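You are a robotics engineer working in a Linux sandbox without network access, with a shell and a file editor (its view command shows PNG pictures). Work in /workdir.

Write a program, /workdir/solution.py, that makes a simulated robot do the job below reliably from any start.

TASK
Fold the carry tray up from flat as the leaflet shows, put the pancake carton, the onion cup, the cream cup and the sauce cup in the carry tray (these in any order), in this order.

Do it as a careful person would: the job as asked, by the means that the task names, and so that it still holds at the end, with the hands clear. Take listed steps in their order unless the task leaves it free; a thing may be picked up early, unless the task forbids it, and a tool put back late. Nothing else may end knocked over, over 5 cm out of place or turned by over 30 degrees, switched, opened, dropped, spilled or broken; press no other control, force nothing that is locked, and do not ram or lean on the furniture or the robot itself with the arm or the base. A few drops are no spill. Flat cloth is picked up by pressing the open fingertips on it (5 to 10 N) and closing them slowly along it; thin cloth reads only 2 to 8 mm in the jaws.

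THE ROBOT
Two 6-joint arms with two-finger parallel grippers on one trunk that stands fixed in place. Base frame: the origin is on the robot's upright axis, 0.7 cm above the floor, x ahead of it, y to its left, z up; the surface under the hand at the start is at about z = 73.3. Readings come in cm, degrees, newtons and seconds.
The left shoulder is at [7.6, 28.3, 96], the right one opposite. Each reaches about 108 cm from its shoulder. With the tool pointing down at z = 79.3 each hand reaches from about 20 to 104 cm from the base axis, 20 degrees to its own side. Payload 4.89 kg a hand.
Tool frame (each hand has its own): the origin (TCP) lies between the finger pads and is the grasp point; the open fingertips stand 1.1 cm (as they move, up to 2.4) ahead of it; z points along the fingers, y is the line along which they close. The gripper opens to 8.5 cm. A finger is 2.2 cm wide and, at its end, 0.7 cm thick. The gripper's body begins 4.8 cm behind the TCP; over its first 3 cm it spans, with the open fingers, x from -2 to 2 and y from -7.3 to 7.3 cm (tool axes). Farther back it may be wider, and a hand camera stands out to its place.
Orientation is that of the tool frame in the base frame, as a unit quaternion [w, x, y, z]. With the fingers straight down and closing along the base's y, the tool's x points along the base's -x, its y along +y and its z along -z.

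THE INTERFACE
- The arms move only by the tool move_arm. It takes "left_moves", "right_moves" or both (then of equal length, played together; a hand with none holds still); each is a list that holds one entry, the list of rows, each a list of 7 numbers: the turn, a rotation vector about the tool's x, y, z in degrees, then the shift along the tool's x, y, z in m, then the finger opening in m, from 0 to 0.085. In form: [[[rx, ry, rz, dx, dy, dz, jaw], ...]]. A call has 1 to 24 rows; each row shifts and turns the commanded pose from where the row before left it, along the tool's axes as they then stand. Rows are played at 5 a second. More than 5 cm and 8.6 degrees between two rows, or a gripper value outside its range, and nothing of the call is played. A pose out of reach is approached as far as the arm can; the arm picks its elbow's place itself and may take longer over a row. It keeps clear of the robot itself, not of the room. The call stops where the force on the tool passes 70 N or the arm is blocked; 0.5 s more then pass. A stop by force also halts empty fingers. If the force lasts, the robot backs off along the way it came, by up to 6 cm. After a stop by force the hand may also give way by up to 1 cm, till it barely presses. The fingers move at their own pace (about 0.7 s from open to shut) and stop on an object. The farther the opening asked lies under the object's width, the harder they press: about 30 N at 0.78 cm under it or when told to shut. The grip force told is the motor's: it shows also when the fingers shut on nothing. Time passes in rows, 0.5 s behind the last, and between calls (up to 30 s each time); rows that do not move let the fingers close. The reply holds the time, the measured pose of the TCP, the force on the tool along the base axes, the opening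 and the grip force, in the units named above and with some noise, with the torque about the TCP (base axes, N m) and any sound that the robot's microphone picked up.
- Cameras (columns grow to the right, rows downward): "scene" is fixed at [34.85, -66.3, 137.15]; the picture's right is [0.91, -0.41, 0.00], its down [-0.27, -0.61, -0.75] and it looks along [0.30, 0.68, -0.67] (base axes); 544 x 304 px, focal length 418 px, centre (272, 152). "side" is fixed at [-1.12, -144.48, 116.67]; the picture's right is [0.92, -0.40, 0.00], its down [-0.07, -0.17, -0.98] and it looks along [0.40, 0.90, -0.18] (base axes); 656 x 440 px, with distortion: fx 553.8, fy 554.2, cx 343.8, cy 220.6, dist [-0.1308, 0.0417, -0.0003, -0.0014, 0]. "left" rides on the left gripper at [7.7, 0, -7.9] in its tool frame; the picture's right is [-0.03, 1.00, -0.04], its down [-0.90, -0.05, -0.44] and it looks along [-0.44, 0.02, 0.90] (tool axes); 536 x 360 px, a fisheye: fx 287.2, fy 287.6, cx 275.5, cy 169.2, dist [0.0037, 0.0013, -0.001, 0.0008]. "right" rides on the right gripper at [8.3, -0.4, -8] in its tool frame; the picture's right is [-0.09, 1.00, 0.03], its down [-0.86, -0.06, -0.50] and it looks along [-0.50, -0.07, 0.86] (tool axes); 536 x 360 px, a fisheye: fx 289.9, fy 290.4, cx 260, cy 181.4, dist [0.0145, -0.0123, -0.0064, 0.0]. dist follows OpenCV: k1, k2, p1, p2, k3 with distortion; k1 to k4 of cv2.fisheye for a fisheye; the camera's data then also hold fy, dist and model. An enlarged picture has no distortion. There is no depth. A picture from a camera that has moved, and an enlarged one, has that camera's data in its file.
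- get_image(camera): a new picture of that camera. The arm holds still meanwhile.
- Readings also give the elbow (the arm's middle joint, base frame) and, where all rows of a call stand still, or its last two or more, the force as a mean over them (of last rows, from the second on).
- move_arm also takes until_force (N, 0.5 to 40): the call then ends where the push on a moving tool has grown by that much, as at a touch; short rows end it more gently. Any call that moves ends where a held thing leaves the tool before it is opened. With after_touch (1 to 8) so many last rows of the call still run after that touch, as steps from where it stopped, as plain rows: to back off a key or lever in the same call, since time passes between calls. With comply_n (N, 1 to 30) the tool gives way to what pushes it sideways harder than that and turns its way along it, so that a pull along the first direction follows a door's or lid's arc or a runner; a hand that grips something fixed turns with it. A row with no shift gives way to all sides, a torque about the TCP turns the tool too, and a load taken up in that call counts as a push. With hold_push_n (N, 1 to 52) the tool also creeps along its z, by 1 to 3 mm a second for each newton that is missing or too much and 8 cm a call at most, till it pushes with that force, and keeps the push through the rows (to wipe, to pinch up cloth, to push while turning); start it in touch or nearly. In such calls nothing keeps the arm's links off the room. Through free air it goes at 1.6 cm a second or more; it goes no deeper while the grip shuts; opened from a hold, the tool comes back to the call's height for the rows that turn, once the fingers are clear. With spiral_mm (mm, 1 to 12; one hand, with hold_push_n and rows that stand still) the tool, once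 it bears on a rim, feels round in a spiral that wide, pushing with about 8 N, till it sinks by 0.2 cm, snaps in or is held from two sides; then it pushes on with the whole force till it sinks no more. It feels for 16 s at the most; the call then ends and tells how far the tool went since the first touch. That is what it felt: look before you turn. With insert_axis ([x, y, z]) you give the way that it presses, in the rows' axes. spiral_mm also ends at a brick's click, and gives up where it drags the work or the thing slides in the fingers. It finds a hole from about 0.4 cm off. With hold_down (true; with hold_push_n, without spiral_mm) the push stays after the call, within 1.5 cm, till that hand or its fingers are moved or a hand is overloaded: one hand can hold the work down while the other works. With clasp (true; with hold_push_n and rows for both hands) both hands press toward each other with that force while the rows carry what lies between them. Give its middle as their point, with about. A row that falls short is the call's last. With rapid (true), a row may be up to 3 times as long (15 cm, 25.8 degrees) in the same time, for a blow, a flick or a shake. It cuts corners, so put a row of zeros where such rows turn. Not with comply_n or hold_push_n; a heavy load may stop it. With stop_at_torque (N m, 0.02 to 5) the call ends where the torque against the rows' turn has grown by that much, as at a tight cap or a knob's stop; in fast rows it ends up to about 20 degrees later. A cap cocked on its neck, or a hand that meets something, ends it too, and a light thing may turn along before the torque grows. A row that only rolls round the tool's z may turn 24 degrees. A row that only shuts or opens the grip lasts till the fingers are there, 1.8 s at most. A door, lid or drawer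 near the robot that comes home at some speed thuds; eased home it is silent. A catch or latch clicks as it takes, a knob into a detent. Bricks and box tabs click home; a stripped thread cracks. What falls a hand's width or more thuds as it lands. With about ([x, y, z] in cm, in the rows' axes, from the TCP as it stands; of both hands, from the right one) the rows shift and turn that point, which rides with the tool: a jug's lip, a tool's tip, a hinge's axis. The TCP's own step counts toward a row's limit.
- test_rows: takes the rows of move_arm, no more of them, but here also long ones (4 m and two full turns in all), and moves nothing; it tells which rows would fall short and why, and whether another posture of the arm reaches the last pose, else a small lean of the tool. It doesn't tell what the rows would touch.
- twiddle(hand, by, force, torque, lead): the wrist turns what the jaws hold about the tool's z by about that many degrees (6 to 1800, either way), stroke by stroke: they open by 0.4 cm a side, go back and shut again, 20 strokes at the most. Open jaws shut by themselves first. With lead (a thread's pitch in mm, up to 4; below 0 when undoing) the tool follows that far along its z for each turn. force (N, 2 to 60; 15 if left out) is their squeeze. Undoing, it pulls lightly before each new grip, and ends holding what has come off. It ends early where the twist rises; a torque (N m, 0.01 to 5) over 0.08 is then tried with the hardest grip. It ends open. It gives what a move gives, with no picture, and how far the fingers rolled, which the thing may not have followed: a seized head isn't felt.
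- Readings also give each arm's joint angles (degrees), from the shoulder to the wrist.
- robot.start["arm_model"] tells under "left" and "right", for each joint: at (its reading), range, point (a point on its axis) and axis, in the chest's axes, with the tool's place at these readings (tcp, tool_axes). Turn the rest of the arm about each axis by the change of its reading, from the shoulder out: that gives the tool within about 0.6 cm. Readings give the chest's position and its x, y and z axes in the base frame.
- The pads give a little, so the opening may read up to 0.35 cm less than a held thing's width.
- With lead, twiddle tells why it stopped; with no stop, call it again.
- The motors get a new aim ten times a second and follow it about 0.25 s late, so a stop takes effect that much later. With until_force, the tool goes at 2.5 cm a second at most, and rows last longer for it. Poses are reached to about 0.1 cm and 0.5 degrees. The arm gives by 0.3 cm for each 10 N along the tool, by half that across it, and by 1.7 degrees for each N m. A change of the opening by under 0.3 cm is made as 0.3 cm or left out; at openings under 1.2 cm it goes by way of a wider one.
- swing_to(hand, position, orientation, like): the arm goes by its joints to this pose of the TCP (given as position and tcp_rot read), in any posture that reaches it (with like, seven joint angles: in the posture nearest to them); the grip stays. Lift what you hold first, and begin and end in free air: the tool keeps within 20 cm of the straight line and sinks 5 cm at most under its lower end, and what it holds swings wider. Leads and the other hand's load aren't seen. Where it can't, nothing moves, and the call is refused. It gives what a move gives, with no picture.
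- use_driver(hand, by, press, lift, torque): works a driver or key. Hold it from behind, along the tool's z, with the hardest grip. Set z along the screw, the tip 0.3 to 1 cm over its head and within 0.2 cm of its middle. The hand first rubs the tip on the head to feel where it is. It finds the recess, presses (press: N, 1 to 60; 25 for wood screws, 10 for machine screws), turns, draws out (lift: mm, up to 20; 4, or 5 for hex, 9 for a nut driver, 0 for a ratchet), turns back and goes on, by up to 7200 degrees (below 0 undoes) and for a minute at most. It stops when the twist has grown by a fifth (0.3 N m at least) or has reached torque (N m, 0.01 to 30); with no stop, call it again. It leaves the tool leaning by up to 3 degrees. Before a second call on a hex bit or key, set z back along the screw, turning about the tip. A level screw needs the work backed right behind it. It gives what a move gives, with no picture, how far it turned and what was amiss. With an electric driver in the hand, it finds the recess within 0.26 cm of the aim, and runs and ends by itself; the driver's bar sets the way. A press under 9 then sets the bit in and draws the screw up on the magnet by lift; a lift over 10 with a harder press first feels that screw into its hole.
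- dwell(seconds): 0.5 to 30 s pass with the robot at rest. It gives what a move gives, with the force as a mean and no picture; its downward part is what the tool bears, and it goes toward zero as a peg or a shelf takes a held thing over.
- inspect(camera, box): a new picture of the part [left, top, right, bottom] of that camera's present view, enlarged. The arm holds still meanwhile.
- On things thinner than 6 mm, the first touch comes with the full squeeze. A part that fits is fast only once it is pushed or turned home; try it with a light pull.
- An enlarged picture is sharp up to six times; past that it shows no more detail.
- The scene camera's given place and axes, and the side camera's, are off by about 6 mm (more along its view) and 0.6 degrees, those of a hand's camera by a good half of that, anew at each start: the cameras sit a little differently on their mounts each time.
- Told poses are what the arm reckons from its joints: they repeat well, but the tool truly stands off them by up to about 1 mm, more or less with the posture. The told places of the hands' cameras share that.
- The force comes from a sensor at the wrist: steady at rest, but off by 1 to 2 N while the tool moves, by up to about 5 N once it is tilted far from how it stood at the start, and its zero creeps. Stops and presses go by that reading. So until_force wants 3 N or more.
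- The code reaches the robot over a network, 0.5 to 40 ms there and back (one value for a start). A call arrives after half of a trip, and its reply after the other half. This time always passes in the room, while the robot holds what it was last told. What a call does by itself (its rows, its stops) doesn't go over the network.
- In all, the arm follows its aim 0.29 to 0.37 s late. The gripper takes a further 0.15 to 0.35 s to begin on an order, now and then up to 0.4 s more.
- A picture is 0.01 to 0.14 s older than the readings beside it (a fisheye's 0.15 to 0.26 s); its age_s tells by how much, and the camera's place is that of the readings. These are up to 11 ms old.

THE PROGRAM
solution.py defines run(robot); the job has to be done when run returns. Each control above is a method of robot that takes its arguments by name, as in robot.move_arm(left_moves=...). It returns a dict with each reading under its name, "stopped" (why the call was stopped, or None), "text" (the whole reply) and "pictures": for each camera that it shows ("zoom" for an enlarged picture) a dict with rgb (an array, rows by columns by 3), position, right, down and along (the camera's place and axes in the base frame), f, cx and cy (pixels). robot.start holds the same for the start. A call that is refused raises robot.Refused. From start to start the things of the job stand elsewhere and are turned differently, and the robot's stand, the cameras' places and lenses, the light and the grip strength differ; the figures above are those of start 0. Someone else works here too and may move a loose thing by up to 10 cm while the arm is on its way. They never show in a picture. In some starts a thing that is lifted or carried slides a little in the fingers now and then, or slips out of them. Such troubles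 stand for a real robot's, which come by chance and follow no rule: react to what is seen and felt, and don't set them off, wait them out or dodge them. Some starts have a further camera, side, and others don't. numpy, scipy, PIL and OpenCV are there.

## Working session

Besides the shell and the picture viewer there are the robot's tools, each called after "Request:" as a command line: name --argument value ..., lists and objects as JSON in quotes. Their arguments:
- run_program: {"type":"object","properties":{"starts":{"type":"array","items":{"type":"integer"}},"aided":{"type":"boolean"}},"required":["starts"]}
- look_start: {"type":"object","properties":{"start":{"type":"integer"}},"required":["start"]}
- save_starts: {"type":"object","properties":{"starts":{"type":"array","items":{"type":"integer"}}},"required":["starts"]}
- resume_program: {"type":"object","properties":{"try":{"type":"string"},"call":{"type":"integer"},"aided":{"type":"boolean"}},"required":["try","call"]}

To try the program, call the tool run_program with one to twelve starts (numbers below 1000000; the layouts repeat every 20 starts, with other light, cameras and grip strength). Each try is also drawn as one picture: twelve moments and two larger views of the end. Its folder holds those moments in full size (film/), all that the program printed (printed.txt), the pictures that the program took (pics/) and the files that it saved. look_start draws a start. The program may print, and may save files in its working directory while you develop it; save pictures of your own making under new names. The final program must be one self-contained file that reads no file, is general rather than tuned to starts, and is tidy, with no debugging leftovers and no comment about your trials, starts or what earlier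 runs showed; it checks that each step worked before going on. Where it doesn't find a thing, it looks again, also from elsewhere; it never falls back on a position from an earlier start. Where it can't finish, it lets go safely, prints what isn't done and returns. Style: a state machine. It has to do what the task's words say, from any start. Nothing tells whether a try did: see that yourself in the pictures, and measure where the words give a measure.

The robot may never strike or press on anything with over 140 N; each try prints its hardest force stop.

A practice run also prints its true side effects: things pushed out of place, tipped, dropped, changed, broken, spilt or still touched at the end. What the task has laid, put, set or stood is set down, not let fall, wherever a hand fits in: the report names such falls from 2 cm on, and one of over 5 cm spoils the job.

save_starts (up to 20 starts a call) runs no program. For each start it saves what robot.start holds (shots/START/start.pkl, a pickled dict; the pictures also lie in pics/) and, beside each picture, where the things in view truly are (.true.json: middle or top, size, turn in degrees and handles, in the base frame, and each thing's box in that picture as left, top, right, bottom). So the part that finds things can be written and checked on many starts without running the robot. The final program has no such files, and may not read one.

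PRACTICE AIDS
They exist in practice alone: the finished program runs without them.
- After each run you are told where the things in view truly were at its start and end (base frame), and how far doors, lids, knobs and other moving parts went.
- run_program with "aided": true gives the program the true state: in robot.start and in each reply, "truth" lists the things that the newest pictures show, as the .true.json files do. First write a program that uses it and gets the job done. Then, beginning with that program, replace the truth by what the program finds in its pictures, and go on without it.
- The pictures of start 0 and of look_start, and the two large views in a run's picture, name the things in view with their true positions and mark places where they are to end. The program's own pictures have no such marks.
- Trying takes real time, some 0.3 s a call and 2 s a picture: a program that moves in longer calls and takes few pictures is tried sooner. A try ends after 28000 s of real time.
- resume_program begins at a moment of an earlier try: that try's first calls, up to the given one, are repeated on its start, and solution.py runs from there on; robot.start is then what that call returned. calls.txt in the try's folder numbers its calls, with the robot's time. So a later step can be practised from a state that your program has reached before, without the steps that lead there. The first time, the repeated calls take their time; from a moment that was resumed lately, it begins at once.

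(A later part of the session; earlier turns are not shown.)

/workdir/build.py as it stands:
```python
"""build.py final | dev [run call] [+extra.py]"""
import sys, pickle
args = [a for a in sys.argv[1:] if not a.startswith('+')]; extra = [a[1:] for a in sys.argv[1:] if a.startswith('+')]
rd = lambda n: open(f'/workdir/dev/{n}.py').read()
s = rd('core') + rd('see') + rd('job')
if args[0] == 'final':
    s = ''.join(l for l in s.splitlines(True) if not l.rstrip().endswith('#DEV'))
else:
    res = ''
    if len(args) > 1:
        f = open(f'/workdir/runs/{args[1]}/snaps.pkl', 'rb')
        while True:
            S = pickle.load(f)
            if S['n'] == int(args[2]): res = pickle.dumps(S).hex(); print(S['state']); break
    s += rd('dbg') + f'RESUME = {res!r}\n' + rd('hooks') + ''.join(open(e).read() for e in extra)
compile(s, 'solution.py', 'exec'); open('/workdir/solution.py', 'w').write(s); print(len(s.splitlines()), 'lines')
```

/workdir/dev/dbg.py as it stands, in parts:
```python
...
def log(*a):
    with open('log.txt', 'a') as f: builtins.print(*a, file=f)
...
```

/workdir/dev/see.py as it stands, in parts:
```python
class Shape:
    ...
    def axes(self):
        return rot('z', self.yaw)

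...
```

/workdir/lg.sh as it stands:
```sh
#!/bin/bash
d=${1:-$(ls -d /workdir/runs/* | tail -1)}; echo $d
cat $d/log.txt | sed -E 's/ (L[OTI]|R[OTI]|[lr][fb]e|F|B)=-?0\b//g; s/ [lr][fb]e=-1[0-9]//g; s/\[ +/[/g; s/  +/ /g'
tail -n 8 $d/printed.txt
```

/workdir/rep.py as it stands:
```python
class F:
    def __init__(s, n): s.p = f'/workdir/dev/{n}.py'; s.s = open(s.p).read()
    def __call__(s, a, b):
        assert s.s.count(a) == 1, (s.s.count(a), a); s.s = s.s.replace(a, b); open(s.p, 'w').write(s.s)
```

Request:
run_program --starts '[11,5]' --aided true

```text
start 11: the program ran to its end; ended at 713 s after 293 calls; force stops 0; side effects: none; picture: runs/029_start11/film.png
truly, at the start (base frame, cm): carry tray middle [66.3, -2.6, 74.1], turned -43.0 degrees; pancake carton middle [59.1, 29.6, 75.9], turned 158.0 degrees; carry tray inside top [66.6, -2.3, 74.2], turned -43.0 degrees; onion cup middle [69.0, 29.3, 75.5], turned -58.0 degrees; cream cup middle [64.2, -29.4, 75.5], turned -129.0 degrees; sauce cup middle [80.6, -29.8, 75.5], turned -76.0 degrees; carry tray right front ear middle [69.2, -18.6, 74.1], turned to 0.0 degrees (shut 90.0, open 0.0); carry tray left back ear middle [63.4, 13.4, 74.1], turned to 0.0 degrees (shut 90.0, open 0.0); carry tray left inner wall middle [52.7, 10.0, 74.1], turned to 0.0 degrees (shut 90.0, open 0.0); carry tray left wall top middle [54.8, 8.0, 74.1], turned to 0.0 degrees (shut 90.0, open 0.0); carry tray front wall middle [59.5, -9.9, 74.1], turned to 0.0 degrees (shut 90.0, open 0.0); carry tray left outer wall middle [57.0, 6.0, 74.1], turned to 0.0 degrees (shut 90.0, open 0.0); carry tray right outer wall middle [75.6, -11.2, 74.1], turned to 0.0 degrees (shut 90.0, open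 0.0); carry tray right wall top middle [77.8, -13.2, 74.1], turned to 0.0 degrees (shut 90.0, open 0.0); carry tray right inner wall middle [80.0, -15.1, 74.1], turned to 0.0 degrees (shut 90.0, open 0.0); carry tray left front ear middle [50.1, -1.1, 74.1], turned to 0.0 degrees (shut 90.0, open 0.0)
truly, at the end (base frame, cm): carry tray middle [66.2, -2.3, 74.1], turned -44.0 degrees; pancake carton middle [66.6, -6.1, 76.2], turned 136.0 degrees; carry tray inside top [66.4, -2.0, 74.2], turned -44.0 degrees; onion cup middle [61.1, -0.6, 75.8], turned -95.0 degrees; cream cup middle [66.3, 2.9, 75.8], turned -140.0 degrees; sauce cup middle [71.4, -2.1, 75.8], turned -83.0 degrees; carry tray left wall top middle [59.2, 4.4, 79.3], turned to 93.3 degrees (shut 90.0, open 0.0); carry tray right wall top middle [73.1, -9.1, 79.3], turned to 93.6 degrees (shut 90.0, open 0.0); carry tray left outer wall middle [58.9, 4.6, 76.7], turned to 89.5 degrees (shut 90.0, open 0.0); carry tray right outer wall middle [73.4, -9.3, 76.7], turned to 89.5 degrees (shut 90.0, open 0.0); carry tray left front ear middle [56.3, 1.5, 76.6], turned to 89.6 degrees (shut 90.0, open 0.0); carry tray right front ear middle [70.3, -12.0, 76.6], turned to 89.6 degrees (shut 90.0, open 0.0); carry tray left inner wall middle [59.4, 4.1, 76.7], turned to 85.9 degrees (shut 90.0, open 0.0); carry tray right inner wall middle [72.9, -8.8, 76.7], turned to 85.7 degrees (shut 90.0, open 0.0); carry tray left back ear middle [62.0, 7.4, 76.6], turned to 89.6 degrees (shut 90.0, open 0.0); carry tray right back ear middle [76.0, -6.1, 76.6], turned to 89.6 degrees (shut 90.0, open 0.0)
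truly, parts that move: carry tray right front ear turns from 90 (shut) to 0 (open) degrees: 0 at the start, -24.2 to 141.5 on the way, 89.6 at the end; carry tray left back ear turns from 90 (shut) to 0 (open) degrees: 0 at the start, -22.7 to 143.3 on the way, 89.6 at the end; carry tray left inner wall turns from 90 (shut) to 0 (open) degrees: 0 at the start, 0 to 134.3 on the way, 85.9 at the end; carry tray left wall top turns from 90 (shut) to 0 (open) degrees: 0 at the start, 0 to 95 on the way, 93.3 at the end; carry tray front wall turns from 90 (shut) to 0 (open) degrees: 0 at the start, 0 to 144.9 on the way, 89.3 at the end; carry tray left outer wall turns from 90 (shut) to 0 (open) degrees: 0 at the start, 0 to 90.5 on the way, 89.5 at the end; carry tray right outer wall turns from 90 (shut) to 0 (open) degrees: 0 at the start, 0 to 90.6 on the way, 89.5 at the end; carry tray right wall top turns from 90 (shut) to 0 (open) degrees: 0 at the start, 0 to 95.5 on the way, 93.6 at the end

start 5: the program ran to its end; ended at 681 s after 277 calls; force stops 0; side effects: none; picture: runs/029_start5/film.png
truly, at the start (base frame, cm): carry tray middle [59.7, -20.3, 74.4], turned -126.0 degrees; pancake carton middle [65.8, 16.9, 76.2], turned -23.0 degrees; carry tray inside top [60.0, -20.6, 74.5], turned -126.0 degrees; onion cup middle [80.4, 10.4, 75.9], turned -68.0 degrees; cream cup middle [44.7, -48.5, 75.9], turned -75.0 degrees; sauce cup middle [61.7, -51.7, 75.9], turned -113.0 degrees; carry tray left front ear middle [59.5, -3.1, 74.4], turned to 0.0 degrees (shut 90.0, open 0.0); carry tray right back ear middle [59.8, -37.6, 74.4], turned to 0.0 degrees (shut 90.0, open 0.0); carry tray right inner wall middle [48.3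, -35.9, 74.4], turned to 0.0 degrees (shut 90.0, open 0.0); carry tray left wall top middle [69.3, -7.1, 74.4], turned to 0.0 degrees (shut 90.0, open 0.0); carry tray left inner wall middle [71.0, -4.8, 74.4], turned to 0.0 degrees (shut 90.0, open 0.0); carry tray left outer wall middle [67.6, -9.5, 74.4], turned to 0.0 degrees (shut 90.0, open 0.0); carry tray front wall middle [51.2, -14.2, 74.4], turned to 0.0 degrees (shut 90.0, open 0.0); carry tray right wall top middle [50.0, -33.5, 74.4], turned to 0.0 degrees (shut 90.0, open 0.0); carry tray right outer wall middle [51.8, -31.1, 74.4], turned to 0.0 degrees (shut 90.0, open 0.0); carry tray left back ear middle [76.2, -15.2, 74.4], turned to 0.0 degrees (shut 90.0, open 0.0)
truly, at the end (base frame, cm): carry tray middle [59.4, -20.0, 74.4], turned -125.0 degrees; pancake carton middle [55.6, -20.9, 76.5], turned -125.0 degrees; carry tray inside top [59.7, -20.2, 74.5], turned -125.0 degrees; onion cup middle [60.1, -14.6, 76.2], turned -145.0 degrees; cream cup middle [64.1, -18.8, 76.2], turned -122.0 degrees; sauce cup middle [60.1, -25.1, 76.2], turned -160.0 degrees; carry tray right wall top middle [53.4, -28.5, 79.6], turned to 93.3 degrees (shut 90.0, open 0.0); carry tray left wall top middle [65.4, -11.4, 79.6], turned to 93.6 degrees (shut 90.0, open 0.0); carry tray right outer wall middle [53.2, -28.8, 77.1], turned to 89.5 degrees (shut 90.0, open 0.0); carry tray left outer wall middle [65.5, -11.2, 77.1], turned to 89.5 degrees (shut 90.0, open 0.0); carry tray right front ear middle [49.9, -26.0, 76.9], turned to 89.6 degrees (shut 90.0, open 0.0); carry tray left front ear middle [61.8, -9.0, 76.9], turned to 89.6 degrees (shut 90.0, open 0.0); carry tray right inner wall middle [53.6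, -28.2, 77.0], turned to 85.9 degrees (shut 90.0, open 0.0); carry tray left inner wall middle [65.1, -11.8, 77.0], turned to 85.6 degrees (shut 90.0, open 0.0); carry tray right back ear middle [57.0, -31.0, 76.9], turned to 89.6 degrees (shut 90.0, open 0.0); carry tray left back ear middle [68.9, -14.0, 76.9], turned to 89.6 degrees (shut 90.0, open 0.0)
truly, parts that move: carry tray left front ear turns from 90 (shut) to 0 (open) degrees: 0 at the start, -27.9 to 143.2 on the way, 89.6 at the end; carry tray right back ear turns from 90 (shut) to 0 (open) degrees: 0 at the start, -27.9 to 147.6 on the way, 89.6 at the end; carry tray right inner wall turns from 90 (shut) to 0 (open) degrees: 0 at the start, 0 to 139.1 on the way, 85.9 at the end; carry tray left wall top turns from 90 (shut) to 0 (open) degrees: 0 at the start, 0 to 95.1 on the way, 93.6 at the end; carry tray left inner wall turns from 90 (shut) to 0 (open) degrees: 0 at the start, 0 to 138.3 on the way, 85.6 at the end; carry tray left outer wall turns from 90 (shut) to 0 (open) degrees: 0 at the start, 0 to 90.5 on the way, 89.5 at the end; carry tray front wall turns from 90 (shut) to 0 (open) degrees: 0 at the start, 0 to 146.6 on the way, 89.3 at the end; carry tray right wall top turns from 90 (shut) to 0 (open) degrees: 0 at the start, 0 to 95.1 on the way, 93.3 at the end
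```

View /workdir/runs/029_start11/film.png

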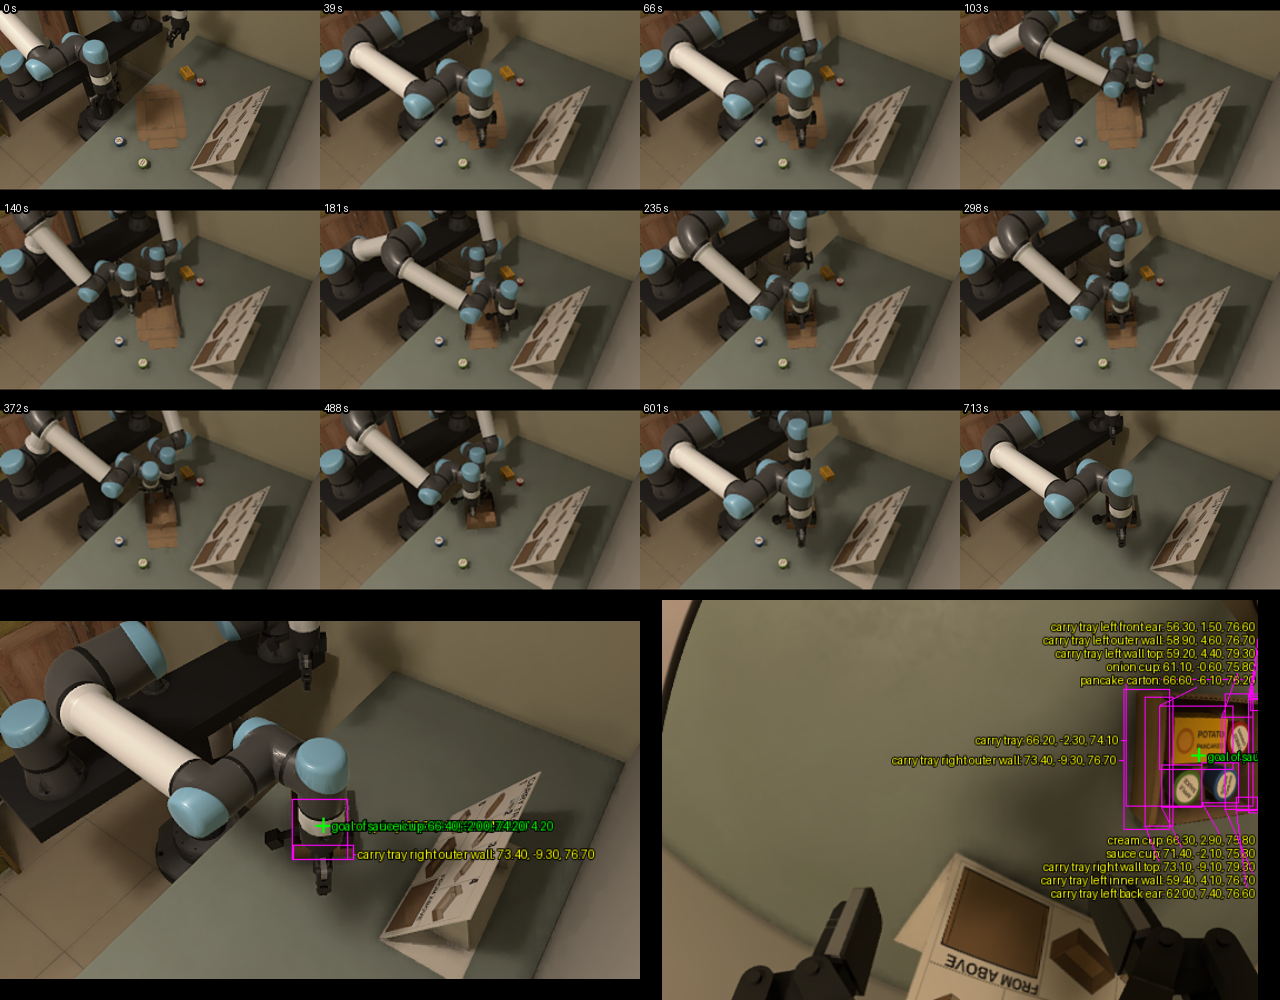

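```bash
cd /workdir && cat runs/029_start11/printed.txt; ./lg.sh runs/029_start11 | grep -E "SEE|FAILED|BLANK|dims|pry" | cut -c1-150
```

```text
 BLANK q0.96 [66.33 -2.57 73.96] 47.4 [7.34 9.99 5.3 ] err [0.04 -0. 0.06] 0.4 [0.07 0.28 0.5 0.08 0.62 0.19] [0.24 0.04 0.05 -0.19 0.01 0.06]
 dims err [-0.01 -0.01 0. ]
 SEE v8 hold>look q0.98 err [0.09 0.03 0.06] 0.4 
81 r #31 pry [13.64 0.99 -0.06] F [9.7 0.3 2.2] 
83 r #32 pry [11.03 0.95 3.96] F [0.3 -0.3 0.4] B=4 
85 r #33 pry [14.51 1.04 4.03] F [-0.1 0.1 0.4] 
 SEE v9 long_wall>look q0.95 err [0.17 0.03 0.06] 0.2 
99 r #38 pry [13.59 0.99 -0.08] F [5.1 -0.5 2.4] T=(66.4, -2.6, -43.0) 
100 r #39 pry [13.59 0.98 -0.07] F [12.8 -2. 1.1] 
103 r #40 pry [11.27 0.97 4.1 ] F [7.8 0.1 4. ] B=58 
105 r #41 pry [14.54 1.04 3.98] F [-0.2 -0.6 0.2] B=26 
 SEE v10 long_wall>look q0.98 err [-0.02 0.05 0.06] 0.3 B=85/86/-10/-10
142 r #51 pry [-13.73 0.99 -0.07] F [-11.3 -0.4 7. ] 
145 r #52 pry [-11.49 1.03 4.32] F [-15.2 2. 13.4] F=55 
147 r #53 pry [-14.51 1.03 3.96] F [0.8 0. 0.5] F=24 
 SEE v11 long_wall>look q0.99 err [-0.01 0.04 0.06] 0.4 F=87/86 lbe=-9/-10/-11/-11
 SEE v12 ears>look q0.98 err [-0.01 0.04 0.06] 0.3 
 SEE v13 ears>look q0.99 err [0.05 0.04 0.06] 0.0 rbe=85/86 rfe=85/83
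 SEE v14 hold>look q0.95 err [0.02 -0.02 0.06] -0.0/-11
 SEE v15 hold>look q0.99 err [0.07 -0.02 0.06] 0.1 F=83/83
 SEE v16 ears>look q0.98 err [0.07 -0.02 0.06] 0.1 
 SEE v17 ears>look q0.99 err [0.13 0.01 0.06] 0.3 lbe=85/84 lfe=85/84
289 l #97 pry [0.05 22.03 0. ] F [2.1 9.1 4.8] 
292 l #98 pry [0.01 19.88 4.16] F [1.3 10.6 9. ] LT=10 LI=46 T=(66.0, -2.5, -43.0) 
293 l #99 pry [0. 22.88 4. ] F [0.5 -0.4 -1. ] LT=1 LI=20 
 SEE v19 crease>look q1.00 err [0.05 0.09 0.06] 0.4 LI=56/52
 SEE v20 lift_end>look q0.99 err [0.09 0.12 0.06] 0.3 LO=28/27
 SEE v21 roll_end>overview q1.00 err [0.04 -0.1 0.06] -0.0 LO=89/90 LT=92/95 LI=88/85 F=88/88
 SEE v23 hold>look q1.00 err [0.01 0.01 0.06] -0.0 
426 r #149 pry [-0.08 -22.08 -0.04] F [-0.7 -5.2 2.1] T=(65.9, -2.3, -43.0) 
428 r #150 pry [-0.08 -22.07 -0.03] F [-1.1 -9.7 3.2] 
431 r #151 pry [-0.05 -19.69 3.85] F [0.2 -3.9 1.9] RT=15 RI=44 
432 r #152 pry [-0.06 -22.92 4.01] F [-0.2 0.5 0.3] RT=2 RI=19 
 SEE v24 crease>look q0.99 err [-0.01 -0.04 0.06] -0.0 RI=56/51
 SEE v25 lift_end>look q0.99 err [0.05 -0.03 0.06] -0.1 RO=29/28
 SEE v26 roll_end>overview q1.00 err [0.03 -0.02 0.06] -0.0 B=90/89 RO=90/90 RT=92/95 RI=88/85
 SEE v34 stow q1.00 err [0.07 -0.09 0.06] 0.1 
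 SEE v35 check>overview q1.00 err [0.02 -0.07 0.06] -0.1 
 SEE v39 stow q1.00 err [0.03 -0.08 0.06] 0.0 
 SEE v40 check>overview q1.00 err [-0.05 -0.01 0.06] -0.1 
 SEE v44 stow q1.00 err [0.01 0.02 0.06] 0.0 
 SEE v45 check>overview q1.00 err [-0.02 0.01 0.06] -0.0 
 SEE v49 stow q1.00 err [0.03 -0. 0.06] 0.1 
 SEE v50 check>overview q1.00 err [-0.03 0. 0.06] 0.0 lbe=81/90
```

```bash
cd /workdir && ./lg.sh runs/029_start11 | sed -n '/STATE fetch/,$p' | grep -v "SEE" | head -n 52 | cut -c1-140; ./lg.sh runs/029_start5 | grep -E "FAILED|BLANK|dims|pry" | cut -c1-150
```

```text
== STATE fetch call 194
 ITEM v27 seek onion q0.75 [24.37 19.88] err [-0.23 -0.26] dw -0.04 dh 0.20 tilt 0
 ITEM v27 seek panca q0.93 [18.04 27.12] err [0.07 -0.08] dw -0.25 dh -0.02 tilt 0
 ITEM v28 seek sauce q1.00 [-9.72 -29.49] err [-0.01 0.02] dw 0.05 dh 0.20 tilt 0
 ITEM v29 seek panca q0.56 [18.12 27.18] err [0.08 0.02] dw -0.08 dh 0.00 tilt 0
 ITEM v30 seek cream q1.00 [-20.8 -17.56] err [0.11 -0.05] dw 0.06 dh 0.20 tilt 0
 ITEM v30 seek sauce q1.00 [-9.85 -29.5 ] err [-0.1 -0.08] dw 0.07 dh 0.20 tilt 0
 ITEM v31 seek onion q1.00 [24.63 19.84] err [-0.02 -0.1 ] dw -0.00 dh 0.20 tilt 0
 ITEM v31 seek panca q1.00 [18.24 27.24] err [0.12 0.15] dw 0.10 dh 0.01 tilt 0
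 ITEM v32 take onion q1.00 [24.7 19.88] err [0.01 -0.02] dw -0.06 dh 0.20 tilt 0
 ITEM v33 take onion q1.00 [24.68 19.93] err [-0.05 0. ] dw -0.14 dh 0.20 tilt 0
575 l #219 take [24.68 19.9 3.87] F [0.4 -0.2 -0.9] w 6.59 0.0 
577 l #220 take [24.7 19.9 1.25] F [0.6 -0.1 -1. ] w 6.59 0.0 
578 l #221 take [24.7 19.9 1.25] F [0.7 -0. -0.8] w 4.86 0.0 
580 l #222 take [24.7 19.9 1.25] F [0.7 -0. -0.8] w 4.74 2.9 
582 l #223 take [24.7 19.9 1.27] F [0.7 -0. -0.6] w 4.74 18.0 
== STATE stow call 223
583 l #224 stow [24.67 19.82 3.24] F [0.9 -0.1 -1.4] w 4.74 17.6 
586 l #225 stow>go_over [-2.35 4.79 8.31] F [0.3 -0. -1.2] w 4.74 18.1 
592 l #227 lower [-2.31 4.82 1.56] F [0.7 0.1 0. ] w 4.74 17.7 stopped in row 24 (left hand): the force on the tool changed by as muc
594 l #228 release [-2.3 4.83 1.56] F [0.9 -0.2 -0.4] w 5.7 0.1 
596 l #229 release [-2.31 4.78 7.57] F [0.6 -0.1 -1.2] w 5.7 0.0 
== STATE check call 229
 ITEM v35 check onion q1.00 [-2.22 4.9 ] err [0.01 0.08] dw 0.01 dh 0.20 tilt 0
 ITEM v35 check sauce q1.00 [-9.7 -29.23] err [-0.17 0.16] dw 0.04 dh 0.20 tilt 0
== STATE fetch call 231
 ITEM v36 seek panca q0.91 [18.12 27.46] err [-0.06 0.18] dw 0.09 dh 0.01 tilt 0
 ITEM v37 take panca q0.93 [18.19 27.31] err [0.09 0.13] dw -0.04 dh -0.00 tilt 0
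 ITEM v38 take panca q1.00 [18.11 27.34] err [0.02 0.09] dw -0.11 dh 0.01 tilt 0
611 l #239 take [18.17 27.32 4.41] F [0.7 -0.3 -0.5] w 7.33 0.1 
614 l #240 take [18.17 27.31 1.13] F [0.7 -0.2 -0.8] w 7.33 0.2 
616 l #241 take [18.17 27.31 1.13] F [0.6 -0. -0.7] w 5.63 0.1 
617 l #242 take [18.16 27.31 1.14] F [0.3 -0. -0.7] w 5.38 1.7 
618 l #243 take [18.16 27.31 1.15] F [0.4 0.2 -0.4] w 5.31 12.3 
== STATE stow call 243
620 l #244 stow [18.18 27.33 3.12] F [0.6 -0. -2.1] w 5.31 12.5 
624 l #245 stow>go_over [-2.39 -2.9 8.11] F [0.5 -0.1 -2.1] w 5.31 12.6 
629 l #247 lower [-2.36 -2.93 1.45] F [0.7 -0.2 -1.1] w 5.31 12.5 T=(66.2, -2.3, -44.0) stopped in row 24 (left hand): the force on the tool
631 l #248 release [-2.36 -2.94 1.46] F [0.7 0.4 -0.7] w 6.27 0.1 
633 l #249 release [-2.4 -2.91 7.48] F [0.6 0.1 -1.2] w 6.27 0.1 
== STATE check call 249
 ITEM v40 check onion q1.00 [-2.22 4.89] err [0.02 0.07] dw 0.02 dh 0.20 tilt 0
 ITEM v40 check panca q0.89 [-2.1 -2.92] err [0.22 0.21] dw 0.04 dh 0.01 tilt 0
 ITEM v40 check sauce q1.00 [-9.71 -29.22] err [-0.18 0.16] dw 0.03 dh 0.20 tilt 0
== STATE fetch call 251
 ITEM v41 seek cream q1.00 [-20.85 -17.44] err [0.01 -0.05] dw 0.06 dh 0.20 tilt 0
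 ITEM v41 seek sauce q0.80 [-9.9 -29.36] err [-0.21 -0.07] dw 0.13 dh 0.20 tilt 0
 ITEM v42 take cream q1.00 [-20.79 -17.45] err [0.06 -0.02] dw 0.01 dh 0.20 tilt 0
 ITEM v43 take cream q1.00 [-20.83 -17.42] err [0.01 -0.03] dw -0.07 dh 0.20 tilt 0
651 r #260 take [-20.87 -17.4 3.89] F [0.2 0.3 0.4] w 6.72 0.1 
653 r #261 take [-20.88 -17.4 1.26] F [0.4 0.4 0.2] w 6.72 0.1 
655 r #262 take [-20.89 -17.4 1.26] F [0.2 0.1 0.5] w 5.06 0.1 
 BLANK q0.96 [59.73 -20.3 74.21] -36.1 [7.78 10.69 5.33] err [0.03 0.02 0.01] -0.1 [0.03 0.17 -0.2 -0.15 0.23 -0.46] [-0.03 -0.25 -0.08 -0.21 -0.06 0.
 dims err [-0.02 -0.01 0.01]
81 r #31 pry [14.13 1. 0.01] F [5.9 -0.1 3.1] 
82 r #32 pry [14.13 0.99 0.02] F [10.5 -0.9 2.2] 
85 r #33 pry [11.44 1.05 3.75] F [0.3 -0.2 -0.3] B=2 
86 r #34 pry [14.95 1.05 3.92] F [-0.5 0. -0.2] 
100 r #39 pry [14.07 1.01 0.04] F [4.2 -1.2 3.4] 
102 r #40 pry [14.07 1.01 0.04] F [8.5 -1.2 2.5] 
104 r #41 pry [11.72 1.03 3.89] F [8.8 -0.4 4.1] B=58 
106 r #42 pry [14.95 0.98 3.92] F [-0.2 0.1 -0.6] B=26 
143 r #52 pry [-14.21 1.03 0.03] F [-11.9 -0.6 7.7] 
146 r #53 pry [-12.1 1.01 4.3 ] F [-16.1 -1.7 12.1] F=54 
147 r #54 pry [-15.04 0.97 3.89] F [0.4 0.1 -0.1] F=23 
287 l #98 pry [-0.04 22.79 0.02] F [1.6 6.8 3.1] 
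290 l #99 pry [-0.07 20.48 3.91] F [-0.4 4.9 2.1] LT=14 LI=44 
291 l #100 pry [-0.1 23.71 4.03] F [-0.1 -0.6 0.3] LT=2 LI=18 
422 r #150 pry [-0.01 -22.8 0.03] F [-0.4 -11.9 8. ] 
424 r #151 pry [0. -20.64 4.23] F [-2.4 -10.2 8.7] RT=10 RI=46 
426 r #152 pry [0.01 -23.59 4. ] F [0.3 0.1 0.1] RI=20 
```

```bash
cd /workdir && python3 - <<'EOF'
from rep import F
r=F('job')
r("""        missing = force - push @ outward
        radius -= missing / 27
        # An arm that pulls toward the robot gives way upward.
        z -= 0.01 * missing * max(0, self.tray.axes[0] @ outward)
        arc = [(radius + np.interp(t, [24, 48], [0, 0.15]), t) for t in range(8, 57, 8)]
""","""        # An arm that pulls toward the robot gives way more, and upward.
        missing, pull = force - push @ outward, max(0, self.tray.axes[0] @ outward)
        radius -= missing / (27 - 7 * pull)
        z -= 0.01 * missing * pull
        arc = [(radius + np.interp(t, [24, 48], [0, 0.15 * (1 - pull)]), t) for t in range(8, 57, 8)]
""")
r("np.arange(0.31, -1, -0.31)","np.arange(0.62, -1, -0.31)")
r=F('see')
r("dict(x=1, y=1, b=0.3, h=0.1)","dict(x=1, y=1, b=0.3, h=0.2)")
EOF
python3 build.py dev && python3 -c "import solution"; cat > sm.sh <<'EOF'
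#!/bin/bash
# one-screen summary of runs
for d in "$@"; do echo "-- $d $(grep -c ' pry ' $d/log.txt) pry; minq $(grep -o 'SEE.* q[0-9.]*' $d/log.txt | grep -o 'q[0-9.]*$' | sort | head -n 1); grips $(grep -E ' (stow|set_aside>go_over) \[' $d/log.txt | grep -o ' w [0-9.]* [0-9.]*' | cut -d' ' -f4 | tr '\n' ' ') $(grep END $d/log.txt)"; grep -E "FAILED|thud" $d/log.txt | cut -c1-170; grep -E "Error|Not done" $d/printed.txt; done
EOF
chmod +x sm.sh; ./sm.sh runs/029*
```

```text
1254 lines
-- runs/029_start11 17 pry; minq q0.95; grips 17.6 12.5 18.1 19.0  END clicks 4 undone: 
-- runs/029_start5 17 pry; minq q0.86; grips 17.5 8.6 18.4 17.0  END clicks 4 undone: 
```

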